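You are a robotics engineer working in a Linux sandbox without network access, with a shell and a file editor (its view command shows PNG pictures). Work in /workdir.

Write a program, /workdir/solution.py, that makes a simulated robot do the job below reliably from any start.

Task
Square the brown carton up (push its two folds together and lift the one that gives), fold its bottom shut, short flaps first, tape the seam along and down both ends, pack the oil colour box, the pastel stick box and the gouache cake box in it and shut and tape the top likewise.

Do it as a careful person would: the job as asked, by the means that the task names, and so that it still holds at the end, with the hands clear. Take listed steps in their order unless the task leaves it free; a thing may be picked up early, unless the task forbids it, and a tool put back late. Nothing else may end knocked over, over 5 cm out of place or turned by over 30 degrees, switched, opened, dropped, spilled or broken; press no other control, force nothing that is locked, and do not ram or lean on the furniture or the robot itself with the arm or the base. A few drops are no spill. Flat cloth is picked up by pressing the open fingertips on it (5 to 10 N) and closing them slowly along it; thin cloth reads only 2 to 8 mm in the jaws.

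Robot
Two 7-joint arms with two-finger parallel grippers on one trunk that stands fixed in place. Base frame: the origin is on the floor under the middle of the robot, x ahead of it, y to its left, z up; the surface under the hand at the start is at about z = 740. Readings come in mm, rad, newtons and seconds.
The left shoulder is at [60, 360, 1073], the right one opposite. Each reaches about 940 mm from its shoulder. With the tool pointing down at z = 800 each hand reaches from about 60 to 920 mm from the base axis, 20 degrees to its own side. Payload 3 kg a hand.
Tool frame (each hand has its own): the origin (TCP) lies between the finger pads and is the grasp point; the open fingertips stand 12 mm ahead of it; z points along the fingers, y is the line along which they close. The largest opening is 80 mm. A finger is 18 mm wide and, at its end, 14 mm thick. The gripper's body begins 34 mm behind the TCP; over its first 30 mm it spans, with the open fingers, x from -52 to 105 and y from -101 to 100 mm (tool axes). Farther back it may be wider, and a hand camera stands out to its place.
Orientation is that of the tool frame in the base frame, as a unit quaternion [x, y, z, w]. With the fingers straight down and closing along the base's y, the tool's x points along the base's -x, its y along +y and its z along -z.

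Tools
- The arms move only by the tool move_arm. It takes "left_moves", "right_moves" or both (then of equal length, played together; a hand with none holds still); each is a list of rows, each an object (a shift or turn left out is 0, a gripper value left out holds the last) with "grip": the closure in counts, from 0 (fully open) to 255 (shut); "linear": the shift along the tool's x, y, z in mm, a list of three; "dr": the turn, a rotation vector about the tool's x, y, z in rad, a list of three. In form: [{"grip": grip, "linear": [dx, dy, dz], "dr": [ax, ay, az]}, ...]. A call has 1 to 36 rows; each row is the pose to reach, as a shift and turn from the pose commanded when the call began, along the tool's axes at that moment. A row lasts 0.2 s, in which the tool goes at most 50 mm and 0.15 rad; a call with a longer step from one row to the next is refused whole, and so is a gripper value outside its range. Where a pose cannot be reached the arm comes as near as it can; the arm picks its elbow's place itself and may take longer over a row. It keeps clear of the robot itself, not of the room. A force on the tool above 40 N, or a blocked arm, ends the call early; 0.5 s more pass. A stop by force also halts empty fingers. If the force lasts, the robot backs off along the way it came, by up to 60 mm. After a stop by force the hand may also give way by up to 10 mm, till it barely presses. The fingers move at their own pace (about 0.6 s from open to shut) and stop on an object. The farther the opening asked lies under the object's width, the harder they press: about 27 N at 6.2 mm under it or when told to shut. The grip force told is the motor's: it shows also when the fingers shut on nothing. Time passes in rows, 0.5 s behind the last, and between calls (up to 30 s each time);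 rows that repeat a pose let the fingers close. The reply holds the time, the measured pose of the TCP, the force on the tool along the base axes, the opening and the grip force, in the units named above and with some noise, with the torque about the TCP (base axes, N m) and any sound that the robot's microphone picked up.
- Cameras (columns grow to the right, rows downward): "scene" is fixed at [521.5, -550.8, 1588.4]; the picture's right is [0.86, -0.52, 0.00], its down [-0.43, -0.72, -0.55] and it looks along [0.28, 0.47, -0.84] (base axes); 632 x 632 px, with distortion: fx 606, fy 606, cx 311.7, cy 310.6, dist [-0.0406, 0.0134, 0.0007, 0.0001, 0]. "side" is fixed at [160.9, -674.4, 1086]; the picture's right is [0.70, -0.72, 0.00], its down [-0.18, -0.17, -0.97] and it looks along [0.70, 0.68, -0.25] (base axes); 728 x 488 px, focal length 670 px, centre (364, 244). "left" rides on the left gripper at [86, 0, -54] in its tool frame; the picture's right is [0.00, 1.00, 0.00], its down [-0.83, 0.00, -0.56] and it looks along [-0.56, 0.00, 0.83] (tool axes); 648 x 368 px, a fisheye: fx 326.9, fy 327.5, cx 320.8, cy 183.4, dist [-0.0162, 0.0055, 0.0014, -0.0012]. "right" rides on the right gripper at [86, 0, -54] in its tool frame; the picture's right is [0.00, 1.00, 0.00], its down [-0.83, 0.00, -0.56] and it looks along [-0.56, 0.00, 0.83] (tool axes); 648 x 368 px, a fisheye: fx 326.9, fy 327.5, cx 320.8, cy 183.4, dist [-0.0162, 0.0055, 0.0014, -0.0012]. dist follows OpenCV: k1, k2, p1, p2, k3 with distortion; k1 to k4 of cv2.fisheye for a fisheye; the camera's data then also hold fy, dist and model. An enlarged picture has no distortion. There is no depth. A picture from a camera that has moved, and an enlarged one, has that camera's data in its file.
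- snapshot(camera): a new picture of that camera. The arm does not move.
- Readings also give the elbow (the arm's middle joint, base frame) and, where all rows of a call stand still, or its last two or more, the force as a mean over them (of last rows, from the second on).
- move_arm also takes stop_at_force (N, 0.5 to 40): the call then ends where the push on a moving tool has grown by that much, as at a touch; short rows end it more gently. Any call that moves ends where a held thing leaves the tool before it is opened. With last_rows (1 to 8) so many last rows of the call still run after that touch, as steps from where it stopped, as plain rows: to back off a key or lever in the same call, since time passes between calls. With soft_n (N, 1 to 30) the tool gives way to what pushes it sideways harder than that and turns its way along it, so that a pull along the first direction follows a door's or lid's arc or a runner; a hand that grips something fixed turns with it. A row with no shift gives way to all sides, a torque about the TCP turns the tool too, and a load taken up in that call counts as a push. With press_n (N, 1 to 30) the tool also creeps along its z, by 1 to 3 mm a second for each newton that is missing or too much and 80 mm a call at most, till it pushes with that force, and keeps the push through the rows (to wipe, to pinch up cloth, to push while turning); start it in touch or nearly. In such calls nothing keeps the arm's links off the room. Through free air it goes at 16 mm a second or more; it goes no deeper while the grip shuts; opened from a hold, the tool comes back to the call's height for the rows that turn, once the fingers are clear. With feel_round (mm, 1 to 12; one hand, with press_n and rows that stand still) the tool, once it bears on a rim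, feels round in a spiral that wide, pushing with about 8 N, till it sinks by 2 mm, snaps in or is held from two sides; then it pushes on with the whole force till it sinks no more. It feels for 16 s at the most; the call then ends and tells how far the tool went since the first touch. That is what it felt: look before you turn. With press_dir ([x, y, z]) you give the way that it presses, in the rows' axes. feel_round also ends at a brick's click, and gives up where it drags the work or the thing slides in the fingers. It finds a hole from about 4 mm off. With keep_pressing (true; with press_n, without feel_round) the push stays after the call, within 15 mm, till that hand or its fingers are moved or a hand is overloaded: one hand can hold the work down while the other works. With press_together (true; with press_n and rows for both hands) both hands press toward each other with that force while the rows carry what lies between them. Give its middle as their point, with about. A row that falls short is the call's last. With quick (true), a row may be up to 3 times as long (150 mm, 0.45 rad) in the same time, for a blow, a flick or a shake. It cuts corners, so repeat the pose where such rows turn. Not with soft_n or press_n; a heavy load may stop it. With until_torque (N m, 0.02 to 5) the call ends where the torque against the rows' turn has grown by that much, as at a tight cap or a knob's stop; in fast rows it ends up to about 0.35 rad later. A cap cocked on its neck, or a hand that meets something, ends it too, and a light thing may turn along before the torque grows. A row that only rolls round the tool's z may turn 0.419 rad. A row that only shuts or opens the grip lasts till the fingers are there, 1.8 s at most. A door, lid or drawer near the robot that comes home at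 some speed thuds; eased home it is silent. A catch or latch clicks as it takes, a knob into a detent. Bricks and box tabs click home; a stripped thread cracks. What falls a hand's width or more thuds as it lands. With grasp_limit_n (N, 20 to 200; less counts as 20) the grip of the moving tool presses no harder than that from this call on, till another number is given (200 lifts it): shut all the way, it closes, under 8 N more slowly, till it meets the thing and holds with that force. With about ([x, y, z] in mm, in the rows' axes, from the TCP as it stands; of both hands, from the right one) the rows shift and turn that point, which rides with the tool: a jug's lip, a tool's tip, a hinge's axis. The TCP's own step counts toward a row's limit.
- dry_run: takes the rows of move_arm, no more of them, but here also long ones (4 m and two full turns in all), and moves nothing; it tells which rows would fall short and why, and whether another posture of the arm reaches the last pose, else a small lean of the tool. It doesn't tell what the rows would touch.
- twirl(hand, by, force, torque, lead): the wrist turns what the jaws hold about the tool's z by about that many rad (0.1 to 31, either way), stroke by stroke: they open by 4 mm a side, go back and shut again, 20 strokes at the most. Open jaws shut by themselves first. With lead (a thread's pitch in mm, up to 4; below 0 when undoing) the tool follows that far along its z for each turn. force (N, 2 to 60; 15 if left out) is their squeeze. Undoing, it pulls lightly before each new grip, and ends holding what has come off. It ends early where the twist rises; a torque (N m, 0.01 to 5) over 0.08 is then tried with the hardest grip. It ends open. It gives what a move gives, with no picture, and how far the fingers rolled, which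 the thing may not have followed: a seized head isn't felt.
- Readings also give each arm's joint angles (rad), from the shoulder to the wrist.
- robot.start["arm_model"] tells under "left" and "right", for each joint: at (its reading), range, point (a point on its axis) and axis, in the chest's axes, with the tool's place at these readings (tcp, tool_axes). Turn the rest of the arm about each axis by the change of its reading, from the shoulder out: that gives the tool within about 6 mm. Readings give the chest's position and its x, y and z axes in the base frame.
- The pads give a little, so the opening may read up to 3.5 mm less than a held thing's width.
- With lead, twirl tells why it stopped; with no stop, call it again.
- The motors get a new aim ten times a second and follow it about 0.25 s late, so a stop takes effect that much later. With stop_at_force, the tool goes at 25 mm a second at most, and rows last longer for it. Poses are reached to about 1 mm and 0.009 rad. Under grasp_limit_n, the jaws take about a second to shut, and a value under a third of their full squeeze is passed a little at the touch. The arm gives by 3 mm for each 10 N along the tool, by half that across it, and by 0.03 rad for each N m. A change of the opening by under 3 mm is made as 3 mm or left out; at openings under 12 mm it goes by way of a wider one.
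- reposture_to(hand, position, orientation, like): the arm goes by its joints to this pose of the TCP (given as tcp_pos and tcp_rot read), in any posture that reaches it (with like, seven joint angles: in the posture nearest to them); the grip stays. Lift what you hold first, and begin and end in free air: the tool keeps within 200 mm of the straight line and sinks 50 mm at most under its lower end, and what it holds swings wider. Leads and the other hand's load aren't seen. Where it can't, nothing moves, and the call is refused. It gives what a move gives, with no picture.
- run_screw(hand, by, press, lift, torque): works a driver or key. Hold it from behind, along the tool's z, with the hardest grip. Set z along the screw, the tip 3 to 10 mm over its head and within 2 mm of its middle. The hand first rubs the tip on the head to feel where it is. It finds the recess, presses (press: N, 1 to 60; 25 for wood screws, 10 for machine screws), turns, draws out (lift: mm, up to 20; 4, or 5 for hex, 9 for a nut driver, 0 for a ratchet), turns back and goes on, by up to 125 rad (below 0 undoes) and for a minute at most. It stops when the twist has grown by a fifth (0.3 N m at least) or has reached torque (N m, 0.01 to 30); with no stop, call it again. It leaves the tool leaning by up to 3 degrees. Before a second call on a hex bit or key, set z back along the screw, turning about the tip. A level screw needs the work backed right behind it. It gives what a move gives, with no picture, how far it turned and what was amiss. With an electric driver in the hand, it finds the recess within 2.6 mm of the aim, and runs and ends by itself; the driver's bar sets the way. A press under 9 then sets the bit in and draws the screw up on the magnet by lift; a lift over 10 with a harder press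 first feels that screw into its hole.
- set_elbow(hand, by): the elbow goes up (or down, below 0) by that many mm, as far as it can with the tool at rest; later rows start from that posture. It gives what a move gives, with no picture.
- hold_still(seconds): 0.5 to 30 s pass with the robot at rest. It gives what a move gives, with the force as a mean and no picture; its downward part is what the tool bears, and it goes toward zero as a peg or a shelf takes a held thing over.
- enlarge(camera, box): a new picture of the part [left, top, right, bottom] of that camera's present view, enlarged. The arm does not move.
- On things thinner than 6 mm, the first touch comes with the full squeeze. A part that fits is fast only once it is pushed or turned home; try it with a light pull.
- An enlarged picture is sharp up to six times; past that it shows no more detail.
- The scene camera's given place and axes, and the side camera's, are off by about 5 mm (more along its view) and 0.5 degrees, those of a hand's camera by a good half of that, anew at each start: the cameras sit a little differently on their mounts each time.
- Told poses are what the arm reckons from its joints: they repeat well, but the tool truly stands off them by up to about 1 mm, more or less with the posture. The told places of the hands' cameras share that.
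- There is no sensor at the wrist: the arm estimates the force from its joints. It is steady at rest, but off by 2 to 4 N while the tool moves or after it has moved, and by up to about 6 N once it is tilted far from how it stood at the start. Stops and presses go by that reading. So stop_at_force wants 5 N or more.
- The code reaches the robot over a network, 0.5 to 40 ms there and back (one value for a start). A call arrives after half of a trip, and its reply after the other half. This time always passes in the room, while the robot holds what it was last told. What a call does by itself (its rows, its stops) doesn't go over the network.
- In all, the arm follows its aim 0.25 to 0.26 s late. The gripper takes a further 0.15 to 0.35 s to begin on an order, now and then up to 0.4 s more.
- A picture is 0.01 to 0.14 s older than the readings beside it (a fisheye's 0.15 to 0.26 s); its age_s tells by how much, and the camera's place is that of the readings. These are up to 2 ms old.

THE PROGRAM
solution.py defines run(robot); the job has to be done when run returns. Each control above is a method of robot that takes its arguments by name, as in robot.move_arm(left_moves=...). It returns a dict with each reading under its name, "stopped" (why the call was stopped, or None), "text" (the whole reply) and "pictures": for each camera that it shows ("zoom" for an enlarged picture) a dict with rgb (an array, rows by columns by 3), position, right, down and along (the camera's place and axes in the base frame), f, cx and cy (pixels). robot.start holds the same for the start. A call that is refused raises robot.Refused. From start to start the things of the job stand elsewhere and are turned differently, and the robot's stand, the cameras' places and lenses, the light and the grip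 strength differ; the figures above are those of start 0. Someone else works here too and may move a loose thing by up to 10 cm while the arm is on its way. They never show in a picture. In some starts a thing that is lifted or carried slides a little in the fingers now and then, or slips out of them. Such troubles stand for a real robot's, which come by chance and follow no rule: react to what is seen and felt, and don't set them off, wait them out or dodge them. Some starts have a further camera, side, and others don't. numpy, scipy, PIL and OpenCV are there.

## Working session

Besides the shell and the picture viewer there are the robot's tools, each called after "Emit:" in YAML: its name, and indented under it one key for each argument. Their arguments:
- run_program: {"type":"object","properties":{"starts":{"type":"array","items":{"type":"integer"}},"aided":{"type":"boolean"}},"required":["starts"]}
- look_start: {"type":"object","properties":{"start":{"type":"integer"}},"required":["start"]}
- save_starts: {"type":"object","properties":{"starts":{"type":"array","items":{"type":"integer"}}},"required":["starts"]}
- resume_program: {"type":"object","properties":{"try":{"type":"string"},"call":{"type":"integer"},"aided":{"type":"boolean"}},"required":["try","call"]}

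Start 0 reads:
t: 0.0
left_tcp_pos: [569.7, 208.6, 978.4]
left_tcp_rot: [0.0, 1.0, 0.0, 0.0]
left_contact_force: [0.0, 0.0, 0.0]
left_moment: [0.0, 0.0, 0.0]
left_opening: 79.9
left_grasp_force: 0.0
left_joint angles: [0.206, 0.068, 0.082, 2.239, -0.007, 0.834, 0.293]
left_elbow: [160.1, 331.9, 1382.8]
right_tcp_pos: [539.2, -200.5, 1077.0]
right_tcp_rot: [0.0, 1.0, 0.0, 0.0]
right_contact_force: [0.0, 0.0, 0.0]
right_moment: [0.0, 0.0, 0.0]
right_opening: 79.9
right_grasp_force: 0.0
right_joint angles: [0.216, -0.129, 0.101, 2.203, 0.014, 1.068, 0.309]
right_elbow: [97.9, -342.8, 1397.1]
chest position: [0.2, 0.1, 1073.0]
chest axes: [[1.0, -0.0002, 0.0], [0.0002, 1.0, 0.0], [0.0, 0.0, 1.0]]
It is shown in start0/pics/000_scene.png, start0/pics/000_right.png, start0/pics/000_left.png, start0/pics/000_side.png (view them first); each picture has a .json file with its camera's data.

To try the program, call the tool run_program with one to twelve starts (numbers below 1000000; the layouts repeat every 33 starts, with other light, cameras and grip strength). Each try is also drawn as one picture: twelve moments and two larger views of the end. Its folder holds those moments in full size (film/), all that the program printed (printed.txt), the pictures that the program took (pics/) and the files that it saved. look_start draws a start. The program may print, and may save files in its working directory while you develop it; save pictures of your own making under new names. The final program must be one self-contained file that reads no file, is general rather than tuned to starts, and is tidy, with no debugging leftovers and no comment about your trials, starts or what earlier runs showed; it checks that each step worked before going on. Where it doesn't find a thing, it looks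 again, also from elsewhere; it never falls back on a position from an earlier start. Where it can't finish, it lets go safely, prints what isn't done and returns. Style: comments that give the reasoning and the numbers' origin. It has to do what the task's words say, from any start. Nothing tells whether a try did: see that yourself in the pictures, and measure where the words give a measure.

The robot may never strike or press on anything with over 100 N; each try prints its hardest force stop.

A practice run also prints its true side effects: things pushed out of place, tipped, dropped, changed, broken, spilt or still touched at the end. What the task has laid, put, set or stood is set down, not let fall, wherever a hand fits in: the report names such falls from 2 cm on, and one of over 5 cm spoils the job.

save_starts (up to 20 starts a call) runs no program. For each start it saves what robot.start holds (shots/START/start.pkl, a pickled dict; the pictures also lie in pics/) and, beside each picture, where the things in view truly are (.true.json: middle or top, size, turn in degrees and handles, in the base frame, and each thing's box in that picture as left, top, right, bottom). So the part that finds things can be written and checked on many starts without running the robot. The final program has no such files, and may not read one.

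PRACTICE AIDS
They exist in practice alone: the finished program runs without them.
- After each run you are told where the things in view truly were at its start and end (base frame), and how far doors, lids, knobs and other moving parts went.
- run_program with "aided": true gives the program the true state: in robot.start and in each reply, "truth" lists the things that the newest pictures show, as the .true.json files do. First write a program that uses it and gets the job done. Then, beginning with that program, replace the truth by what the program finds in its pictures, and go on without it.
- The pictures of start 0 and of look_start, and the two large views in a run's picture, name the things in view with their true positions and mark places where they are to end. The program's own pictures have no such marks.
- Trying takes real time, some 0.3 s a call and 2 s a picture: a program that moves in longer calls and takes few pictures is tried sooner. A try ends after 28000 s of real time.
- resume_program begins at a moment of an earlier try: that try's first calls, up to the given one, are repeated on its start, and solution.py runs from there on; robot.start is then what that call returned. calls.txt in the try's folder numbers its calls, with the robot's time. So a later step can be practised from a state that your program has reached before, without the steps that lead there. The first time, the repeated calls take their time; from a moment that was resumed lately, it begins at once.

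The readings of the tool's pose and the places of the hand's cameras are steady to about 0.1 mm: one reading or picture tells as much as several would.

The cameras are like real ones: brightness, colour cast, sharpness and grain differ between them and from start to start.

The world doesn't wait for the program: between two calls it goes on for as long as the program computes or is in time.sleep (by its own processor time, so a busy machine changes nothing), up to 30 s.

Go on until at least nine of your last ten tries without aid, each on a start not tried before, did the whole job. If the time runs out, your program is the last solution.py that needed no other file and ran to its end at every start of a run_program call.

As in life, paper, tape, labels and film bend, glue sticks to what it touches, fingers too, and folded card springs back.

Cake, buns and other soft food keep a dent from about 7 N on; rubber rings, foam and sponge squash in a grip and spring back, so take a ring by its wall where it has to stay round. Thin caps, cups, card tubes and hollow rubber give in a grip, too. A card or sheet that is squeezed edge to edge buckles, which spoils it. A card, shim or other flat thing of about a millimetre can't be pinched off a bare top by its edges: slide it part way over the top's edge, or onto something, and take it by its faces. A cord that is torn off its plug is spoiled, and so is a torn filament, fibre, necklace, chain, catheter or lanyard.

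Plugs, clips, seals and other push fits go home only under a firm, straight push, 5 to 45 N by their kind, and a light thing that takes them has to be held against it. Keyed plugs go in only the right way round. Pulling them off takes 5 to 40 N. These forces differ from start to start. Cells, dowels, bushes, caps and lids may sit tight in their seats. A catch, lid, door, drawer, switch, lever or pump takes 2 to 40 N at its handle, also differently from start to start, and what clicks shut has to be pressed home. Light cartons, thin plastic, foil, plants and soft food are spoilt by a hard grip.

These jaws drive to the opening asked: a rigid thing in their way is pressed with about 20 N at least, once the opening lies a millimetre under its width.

```bash
cd /workdir; ls -laR . | head -50; cat start0/pics/*.json; nproc; free -g; python3 -V
```

```text
.:
total 16
drwxr-xr-x  4 agent agent 4096 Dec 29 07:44 .
drwxr-xr-x 22 root  root  4096 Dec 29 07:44 ..
drwxr-xr-x  2 agent agent 4096 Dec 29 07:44 pics
drwxr-xr-x  3 agent agent 4096 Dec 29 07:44 start0

./pics:
total 8
drwxr-xr-x 2 agent agent 4096 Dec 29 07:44 .
drwxr-xr-x 4 agent agent 4096 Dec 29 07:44 ..

./start0:
total 12
drwxr-xr-x 3 agent agent 4096 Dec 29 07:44 .
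drwxr-xr-x 4 agent agent 4096 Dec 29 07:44 ..
drwxr-xr-x 2 agent agent 4096 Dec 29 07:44 pics

./start0/pics:
total 1860
drwxr-xr-x 2 agent agent   4096 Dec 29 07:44 .
drwxr-xr-x 3 agent agent   4096 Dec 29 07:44 ..
-rw-r--r-- 1 agent agent    269 Jan  1  1970 000_left.json
-rw-r--r-- 1 agent agent 310819 Jan  1  1970 000_left.png
-rw-r--r-- 1 agent agent    271 Jan  1  1970 000_right.json
-rw-r--r-- 1 agent agent 377990 Jan  1  1970 000_right.png
-rw-r--r-- 1 agent agent    274 Jan  1  1970 000_scene.json
-rw-r--r-- 1 agent agent 579659 Jan  1  1970 000_scene.png
-rw-r--r-- 1 agent agent    195 Jan  1  1970 000_side.json
-rw-r--r-- 1 agent agent 603903 Jan  1  1970 000_side.png
{"position": [483.7, 208.5, 1033.2], "right": [0.0017, 1.0, -0.0007], "down": [0.827, -0.001, 0.5623], "along": [0.5623, -0.0015, -0.827], "f": 326.9, "cx": 320.8, "cy": 183.4, "fy": 327.5, "dist": [-0.0162, 0.0055, 0.0014, -0.0012], "model": "fisheye", "age_s": 0.212}{"position": [452.5, -201.9, 1131.0], "right": [0.0009, 1.0, -0.0011], "down": [0.8271, -0.0002, 0.562], "along": [0.562, -0.0014, -0.8271], "f": 326.9, "cx": 320.8, "cy": 183.4, "fy": 327.5, "dist": [-0.0162, 0.0055, 0.0014, -0.0012], "model": "fisheye", "age_s": 0.247}{"position": [521.5, -550.8, 1588.4], "right": [0.8563, -0.5165, 0.0], "down": [-0.4323, -0.7167, -0.5472], "along": [0.2827, 0.4686, -0.837], "f": 606.0, "cx": 311.7, "cy": 310.6, "fy": 606.0, "dist": [-0.0406, 0.0134, 0.0007, 0.0001, 0], "model": "radial", "age_s": 0.113}{"position": [160.9, -674.4, 1086.0], "right": [0.6967, -0.7173, 0.0], "down": [-0.1771, -0.172, -0.969], "along": [0.6951, 0.6752, -0.2469], "f": 670.4, "cx": 364.0, "cy": 244.0, "age_s": 0.111}2
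               total        used        free      shared  buff/cache   available
Mem:               3           0           3           0           0           3
Swap:              0           0           0
Python 3.13.15
```

View /workdir/start0/pics/000_scene.png

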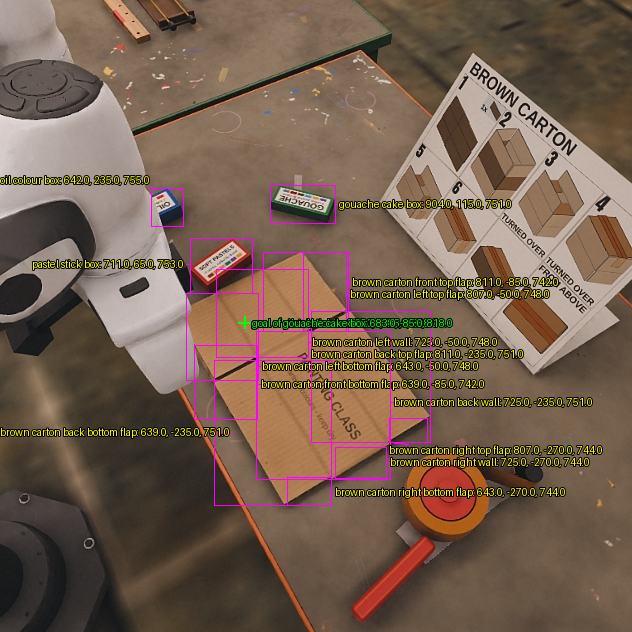

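View /workdir/start0/pics/000_side.png

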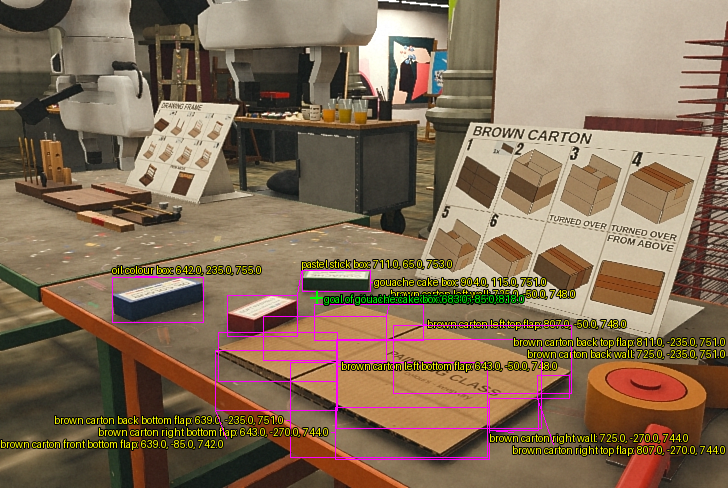

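View /workdir/start0/pics/000_left.png

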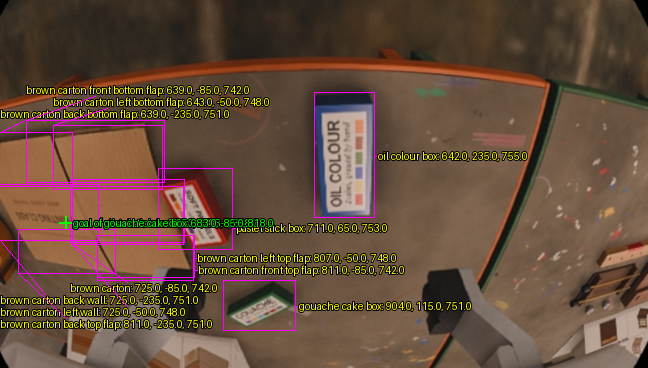

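View /workdir/start0/pics/000_right.png

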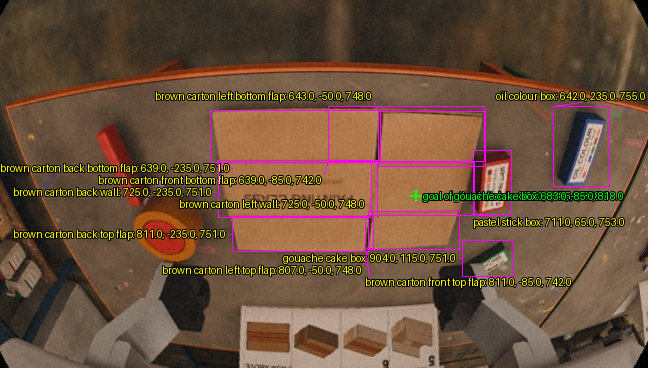

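Emit:
save_starts:
  starts: [0,1,2,3,4,5,6,7,8,9,10,11,12,13,14,15,16,17,18,19]

```text
shots/0: start.pkl, pics/000_scene.true.json, pics/000_right.true.json, pics/000_left.true.json, pics/000_side.true.json
shots/1: start.pkl, pics/000_scene.true.json, pics/000_right.true.json, pics/000_left.true.json, pics/000_side.true.json
shots/2: start.pkl, pics/000_scene.true.json, pics/000_right.true.json, pics/000_left.true.json, pics/000_side.true.json
shots/3: start.pkl, pics/000_scene.true.json, pics/000_right.true.json, pics/000_left.true.json, pics/000_side.true.json
shots/4: start.pkl, pics/000_scene.true.json, pics/000_right.true.json, pics/000_left.true.json, pics/000_side.true.json
shots/5: start.pkl, pics/000_scene.true.json, pics/000_right.true.json, pics/000_left.true.json, pics/000_side.true.json
shots/6: start.pkl, pics/000_scene.true.json, pics/000_right.true.json, pics/000_left.true.json, pics/000_side.true.json
shots/7: start.pkl, pics/000_scene.true.json, pics/000_right.true.json, pics/000_left.true.json, pics/000_side.true.json
shots/8: start.pkl, pics/000_scene.true.json, pics/000_right.true.json, pics/000_left.true.json, pics/000_side.true.json
shots/9: start.pkl, pics/000_scene.true.json, pics/000_right.true.json, pics/000_left.true.json, pics/000_side.true.json
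shots/10: start.pkl, pics/000_scene.true.json, pics/000_right.true.json, pics/000_left.true.json, pics/000_side.true.json
shots/11: start.pkl, pics/000_scene.true.json, pics/000_right.true.json, pics/000_left.true.json, pics/000_side.true.json
shots/12: start.pkl, pics/000_scene.true.json, pics/000_right.true.json, pics/000_left.true.json, pics/000_side.true.json
shots/13: start.pkl, pics/000_scene.true.json, pics/000_right.true.json, pics/000_left.true.json, pics/000_side.true.json
shots/14: start.pkl, pics/000_scene.true.json, pics/000_right.true.json, pics/000_left.true.json, pics/000_side.true.json
shots/15: start.pkl, pics/000_scene.true.json, pics/000_right.true.json, pics/000_left.true.json, pics/000_side.true.json
shots/16: start.pkl, pics/000_scene.true.json, pics/000_right.true.json, pics/000_left.true.json, pics/000_side.true.json
shots/17: start.pkl, pics/000_scene.true.json, pics/000_right.true.json, pics/000_left.true.json, pics/000_side.true.json
shots/18: start.pkl, pics/000_scene.true.json, pics/000_right.true.json, pics/000_left.true.json, pics/000_side.true.json
shots/19: start.pkl, pics/000_scene.true.json, pics/000_right.true.json, pics/000_left.true.json, pics/000_side.true.json
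```

```bash
cd /workdir; ls -la shots/0 shots/0/pics; cat shots/0/pics/000_scene.true.json; echo; python3 -c "
import pickle
d=pickle.load(open('shots/0/start.pkl','rb'))
for k,v in d.items():
    if k=='pictures':
        for c,p in v.items(): print(c,{a:(b.shape if a=='rgb' else b) for a,b in p.items()})
    else: print(k,v)
"
```

```text
shots/0:
total 3628
drwxr-xr-x  3 agent agent    4096 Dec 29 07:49 .
drwxr-xr-x 22 agent agent    4096 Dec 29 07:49 ..
drwxr-xr-x  2 agent agent    4096 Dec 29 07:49 pics
-rw-r--r--  1 agent agent 3700182 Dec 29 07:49 start.pkl

shots/0/pics:
total 1872
drwxr-xr-x 2 agent agent   4096 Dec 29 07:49 .
drwxr-xr-x 3 agent agent   4096 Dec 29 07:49 ..
-rw-r--r-- 1 agent agent    269 Jan  1  1970 000_left.json
-rw-r--r-- 1 agent agent 299266 Jan  1  1970 000_left.png
-rw-r--r-- 1 agent agent   3417 Jan  1  1970 000_left.true.json
-rw-r--r-- 1 agent agent    271 Jan  1  1970 000_right.json
-rw-r--r-- 1 agent agent 385088 Jan  1  1970 000_right.png
-rw-r--r-- 1 agent agent   3399 Jan  1  1970 000_right.true.json
-rw-r--r-- 1 agent agent    274 Jan  1  1970 000_scene.json
-rw-r--r-- 1 agent agent 574717 Jan  1  1970 000_scene.png
-rw-r--r-- 1 agent agent   3486 Jan  1  1970 000_scene.true.json
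-rw-r--r-- 1 agent agent    195 Jan  1  1970 000_side.json
-rw-r--r-- 1 agent agent 603031 Jan  1  1970 000_side.png
-rw-r--r-- 1 agent agent   3457 Jan  1  1970 000_side.true.json
{"time_s": 0.0, "things": [{"name": "brown carton", "centre": [725.0, -85.0, 742.0], "size": [220.0, 96.0, 4.0], "yaw": -90.0, "tilt": 0, "foot_top_z": [740.0, 743.0]}, {"name": "oil colour box", "centre": [642.0, 235.0, 755.0], "size": [125.0, 52.0, 30.0], "yaw": -177.0, "tilt": 0, "foot_top_z": [740.0, 770.0], "box": [151, 188, 183, 226]}, {"name": "brown carton inside", "top": [683.0, -85.0, 818.0], "size": [208.0, 138.0], "yaw": -90.0}, {"name": "pastel stick box", "centre": [711.0, 65.0, 753.0], "size": [95.0, 50.0, 26.0], "yaw": 12.0, "tilt": 0, "foot_top_z": [740.0, 766.0], "box": [190, 238, 252, 293]}, {"name": "gouache cake box", "centre": [904.0, 115.0, 751.0], "size": [110.0, 44.0, 22.0], "yaw": 130.0, "tilt": 0, "foot_top_z": [740.0, 762.0], "box": [270, 185, 335, 223]}, {"name": "brown carton back bottom flap", "centre": [639.0, -235.0, 751.0], "handles": [[609.0, -271.0, 751.0]], "moves": "turns", "axis": [0.0, -1.0, 0.0], "pivot": [677.0, -235.0, 751.0], "now": 0.0, "shut_open": [90.0, 0.0], "box": [214, 360, 331, 505]}, {"name": "brown carton left bottom flap", "centre": [643.0, -50.0, 748.0], "handles": [[613.0, -74.0, 749.0]], "moves": "turns", "axis": [0.0, -1.0, 0.03], "pivot": [681.0, -50.0, 748.0], "now": 0.0, "shut_open": [90.0, 0.0], "box": [186, 293, 258, 380]}, {"name": "brown carton right bottom flap", "centre": [643.0, -270.0, 744.0], "handles": [[613.0, -246.0, 744.0]], "moves": "turns", "axis": [0.0, 1.0, -0.03], "pivot": [681.0, -270.0, 744.0], "now": -0.0, "shut_open": [90.0, 0.0], "box": [287, 477, 331, 505]}, {"name": "brown carton front bottom flap", "centre":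 [639.0, -85.0, 742.0], "handles": [[609.0, -49.0, 742.0]], "moves": "turns", "axis": [0.0, 1.0, 0.0], "pivot": [677.0, -85.0, 742.0], "now": 0.0, "shut_open": [90.0, 0.0], "box": [194, 345, 257, 419]}, {"name": "brown carton back wall", "centre": [725.0, -235.0, 751.0], "moves": "turns", "axis": [-1.0, 0.0, 0.0], "pivot": [725.0, -345.0, 749.0], "now": 178.0, "shut_open": [90.0, 0.0], "box": [256, 331, 390, 479]}, {"name": "brown carton left wall", "centre": [725.0, -50.0, 748.0], "moves": "turns", "axis": [-1.0, 0.0, 0.0], "pivot": [725.0, -125.0, 749.0], "now": 2.0, "shut_open": [90.0, 0.0], "box": [216, 269, 308, 357]}, {"name": "brown carton right wall", "centre": [725.0, -270.0, 744.0], "moves": "turns", "axis": [-1.0, 0.0, 0.0], "pivot": [725.0, -195.0, 743.0], "now": 2.0, "shut_open": [90.0, 0.0], "box": [335, 447, 386, 478]}, {"name": "brown carton left top flap", "centre": [807.0, -50.0, 748.0], "handles": [[837.0, -50.0, 748.0]], "moves": "turns", "axis": [0.0, 1.0, -0.03], "pivot": [769.0, -50.0, 748.0], "now": 0.0, "shut_open": [90.0, 0.0], "box": [263, 252, 346, 331]}, {"name": "brown carton back top flap", "centre": [811.0, -235.0, 751.0], "handles": [[841.0, -235.0, 751.0]], "moves": "turns", "axis": [0.0, 1.0, 0.0], "pivot": [773.0, -235.0, 751.0], "now": 0.0, "shut_open": [90.0, 0.0], "box": [311, 311, 430, 442]}, {"name": "brown carton right top flap", "centre": [807.0, -270.0, 744.0], "handles": [[837.0, -270.0, 744.0]], "moves": "turns", "axis": [0.0, -1.0, 0.03], "pivot": [769.0, -270.0, 744.0], "now": -0.0, "shut_open": [90.0, 0.0], "box": [389, 418, 427, 442]}, {"name": "brown carton front top flap", "centre": [811.0, -85.0, 742.0], "handles": [[841.0, -85.0, 742.0]], "moves": "turns", "axis": [0.0, -1.0, 0.0], "pivot": [773.0, -85.0, 742.0], "now":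 0.0, "shut_open": [90.0, 0.0], "box": [303, 252, 348, 331]}]}
stopped None
text t: 0.0
left_tcp_pos: [569.7, 208.6, 978.4]
left_tcp_rot: [0.0, 1.0, 0.0, 0.0]
left_contact_force: [0.0, 0.0, 0.0]
left_moment: [0.0, 0.0, 0.0]
left_opening: 79.9
left_grasp_force: 0.0
left_joint angles: [0.206, 0.068, 0.082, 2.239, -0.007, 0.834, 0.293]
left_elbow: [160.1, 331.9, 1382.8]
right_tcp_pos: [539.2, -200.5, 1077.0]
right_tcp_rot: [0.0, 1.0, 0.0, 0.0]
right_contact_force: [0.0, 0.0, 0.0]
right_moment: [0.0, 0.0, 0.0]
right_opening: 79.9
right_grasp_force: 0.0
right_joint angles: [0.216, -0.129, 0.101, 2.203, 0.014, 1.068, 0.309]
right_elbow: [97.9, -342.8, 1397.1]
chest position: [0.2, 0.1, 1073.0]
chest axes: [[1.0, -0.0002, 0.0], [0.0002, 1.0, 0.0], [0.0, 0.0, 1.0]]
t 0.0
left_tcp_pos [569.7, 208.6, 978.4]
left_tcp_rot [0.0, 1.0, 0.0, 0.0]
left_contact_force [0.0, 0.0, 0.0]
left_moment [0.0, 0.0, 0.0]
left_opening 79.9
left_grasp_force 0.0
left_joint angles [0.206, 0.068, 0.082, 2.239, -0.007, 0.834, 0.293]
left_elbow [160.1, 331.9, 1382.8]
right_tcp_pos [539.2, -200.5, 1077.0]
right_tcp_rot [0.0, 1.0, 0.0, 0.0]
right_contact_force [0.0, 0.0, 0.0]
right_moment [0.0, 0.0, 0.0]
right_opening 79.9
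right_grasp_force 0.0
right_joint angles [0.216, -0.129, 0.101, 2.203, 0.014, 1.068, 0.309]
right_elbow [97.9, -342.8, 1397.1]
chest position [0.2, 0.1, 1073.0]
chest axes [[1.0, -0.0002, 0.0], [0.0002, 1.0, 0.0], [0.0, 0.0, 1.0]]
scene {'position': array([ 521.5, -550.8, 1588.4]), 'right': array([ 0.8563, -0.5165,  0.    ]), 'down': array([-0.4323, -0.7167, -0.5472]), 'along': array([ 0.2827,  0.4686, -0.837 ]), 'f': 606.0, 'cx': 311.7, 'cy': 310.6, 'fy': 606.0, 'dist': array([-0.0406,  0.0134,  0.0007,  0.0001,  0.    ]), 'model': 'radial', 'age_s': 0.113, 'rgb': (632, 632, 3)}
right {'position': array([ 452.5, -201.9, 1131. ]), 'right': array([ 9.0e-04,  1.0e+00, -1.1e-03]), 'down': array([ 8.271e-01, -2.000e-04,  5.620e-01]), 'along': array([ 0.562 , -0.0014, -0.8271]), 'f': 326.9, 'cx': 320.8, 'cy': 183.4, 'fy': 327.5, 'dist': array([-0.0162,  0.0055,  0.0014, -0.0012]), 'model': 'fisheye', 'age_s': 0.247, 'rgb': (368, 648, 3)}
left {'position': array([ 483.7,  208.5, 1033.2]), 'right': array([ 1.7e-03,  1.0e+00, -7.0e-04]), 'down': array([ 0.827 , -0.001 ,  0.5623]), 'along': array([ 0.5623, -0.0015, -0.827 ]), 'f': 326.9, 'cx': 320.8, 'cy': 183.4, 'fy': 327.5, 'dist': array([-0.0162,  0.0055,  0.0014, -0.0012]), 'model': 'fisheye', 'age_s': 0.212, 'rgb': (368, 648, 3)}
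side {'position': array([ 160.9, -674.4, 1086. ]), 'right': array([ 0.6967, -0.7173,  0.    ]), 'down': array([-0.1771, -0.172 , -0.969 ]), 'along': array([ 0.6951,  0.6752, -0.2469]), 'f': 670.4, 'cx': 364.0, 'cy': 244.0, 'age_s': 0.111, 'rgb': (488, 728, 3)}
arm_model {'left': {'at': [0.20647, 0.06877, 0.0829, 2.23943, -0.00768, 0.83409, 0.29374], 'range': [[-2.86234, 2.86234], [-1.72788, 1.72788], [-2.86234, 2.86234], [0.10472, 3.03687], [-2.86234, 2.86234], [-0.57596, 3.12414], [-3.64774, 2.07694]], 'point': [[60.0, 360.0, 0.0], [60.0, 360.0, 0.0], [81.3, 355.5, 315.3], [160.1, 332.0, 309.6], [485.5, 234.1, 112.6], [485.5, 234.1, 112.6], [569.7, 208.6, 5.5]], 'axis': [[0.0, 0.0, -1.0], [0.2051, 0.9787, 0.0], [-0.0673, 0.0141, -0.9976], [0.2852, 0.9585, -0.0057], [-0.7086, 0.2148, 0.6721], [0.2901, 0.957, 0.0], [0.0004, -0.0001, 1.0]], 'slides': [False, False, False, False, False, False, False], 'tcp': [569.6, 208.6, -94.5], 'tool_axes': [[-1.0, 0.0006, 0.0004], [0.0006, 1.0, 0.0001], [-0.0004, 0.0001, -1.0]]}, 'right': {'at': [0.21712, -0.12985, 0.10088, 2.20313, 0.01484, 1.06849, 0.3098], 'range': [[-2.86234, 2.86234], [-1.72788, 1.72788], [-2.86234, 2.86234], [0.10472, 3.03687], [-2.86234, 2.86234], [-0.57596, 3.12414], [-3.64774, 2.07694]], 'point': [[60.0, -360.0, 0.0], [60.0, -360.0, 0.0], [20.0, -368.8, 313.3], [97.7, -343.2, 324.0], [455.6, -227.2, 211.1], [455.6, -227.2, 211.1], [539.3, -200.4, 104.0]], 'axis': [[0.0, 0.0, 1.0], [-0.2154, 0.9765, 0.0], [-0.1264, -0.0279, 0.9916], [-0.3119, 0.95, -0.013], [0.8343, 0.2673, -0.4822], [-0.3051, 0.9523, -0.0001], [-0.0007, -0.0003, -1.0]], 'slides': [False, False, False, False, False, False, False], 'tcp': [539.3, -200.4, 4.0], 'tool_axes': [[-1.0, -0.0003, 0.0007], [-0.0003, 1.0, -0.0003], [-0.0007, -0.0003, -1.0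]]}}
```

Emit:
save_starts:
  starts: [20,21,22,23,24,25,26,27,28,29,30,31,32]

```text
shots/20: start.pkl, pics/000_scene.true.json, pics/000_right.true.json, pics/000_left.true.json, pics/000_side.true.json
shots/21: start.pkl, pics/000_scene.true.json, pics/000_right.true.json, pics/000_left.true.json, pics/000_side.true.json
shots/22: start.pkl, pics/000_scene.true.json, pics/000_right.true.json, pics/000_left.true.json, pics/000_side.true.json
shots/23: start.pkl, pics/000_scene.true.json, pics/000_right.true.json, pics/000_left.true.json, pics/000_side.true.json
shots/24: start.pkl, pics/000_scene.true.json, pics/000_right.true.json, pics/000_left.true.json, pics/000_side.true.json
shots/25: start.pkl, pics/000_scene.true.json, pics/000_right.true.json, pics/000_left.true.json, pics/000_side.true.json
shots/26: start.pkl, pics/000_scene.true.json, pics/000_right.true.json, pics/000_left.true.json, pics/000_side.true.json
shots/27: start.pkl, pics/000_scene.true.json, pics/000_right.true.json, pics/000_left.true.json, pics/000_side.true.json
shots/28: start.pkl, pics/000_scene.true.json, pics/000_right.true.json, pics/000_left.true.json, pics/000_side.true.json
shots/29: start.pkl, pics/000_scene.true.json, pics/000_right.true.json, pics/000_left.true.json, pics/000_side.true.json
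shots/30: start.pkl, pics/000_scene.true.json, pics/000_right.true.json, pics/000_left.true.json, pics/000_side.true.json
shots/31: start.pkl, pics/000_scene.true.json, pics/000_right.true.json, pics/000_left.true.json, pics/000_side.true.json
shots/32: start.pkl, pics/000_scene.true.json, pics/000_right.true.json, pics/000_left.true.json, pics/000_side.true.json
```

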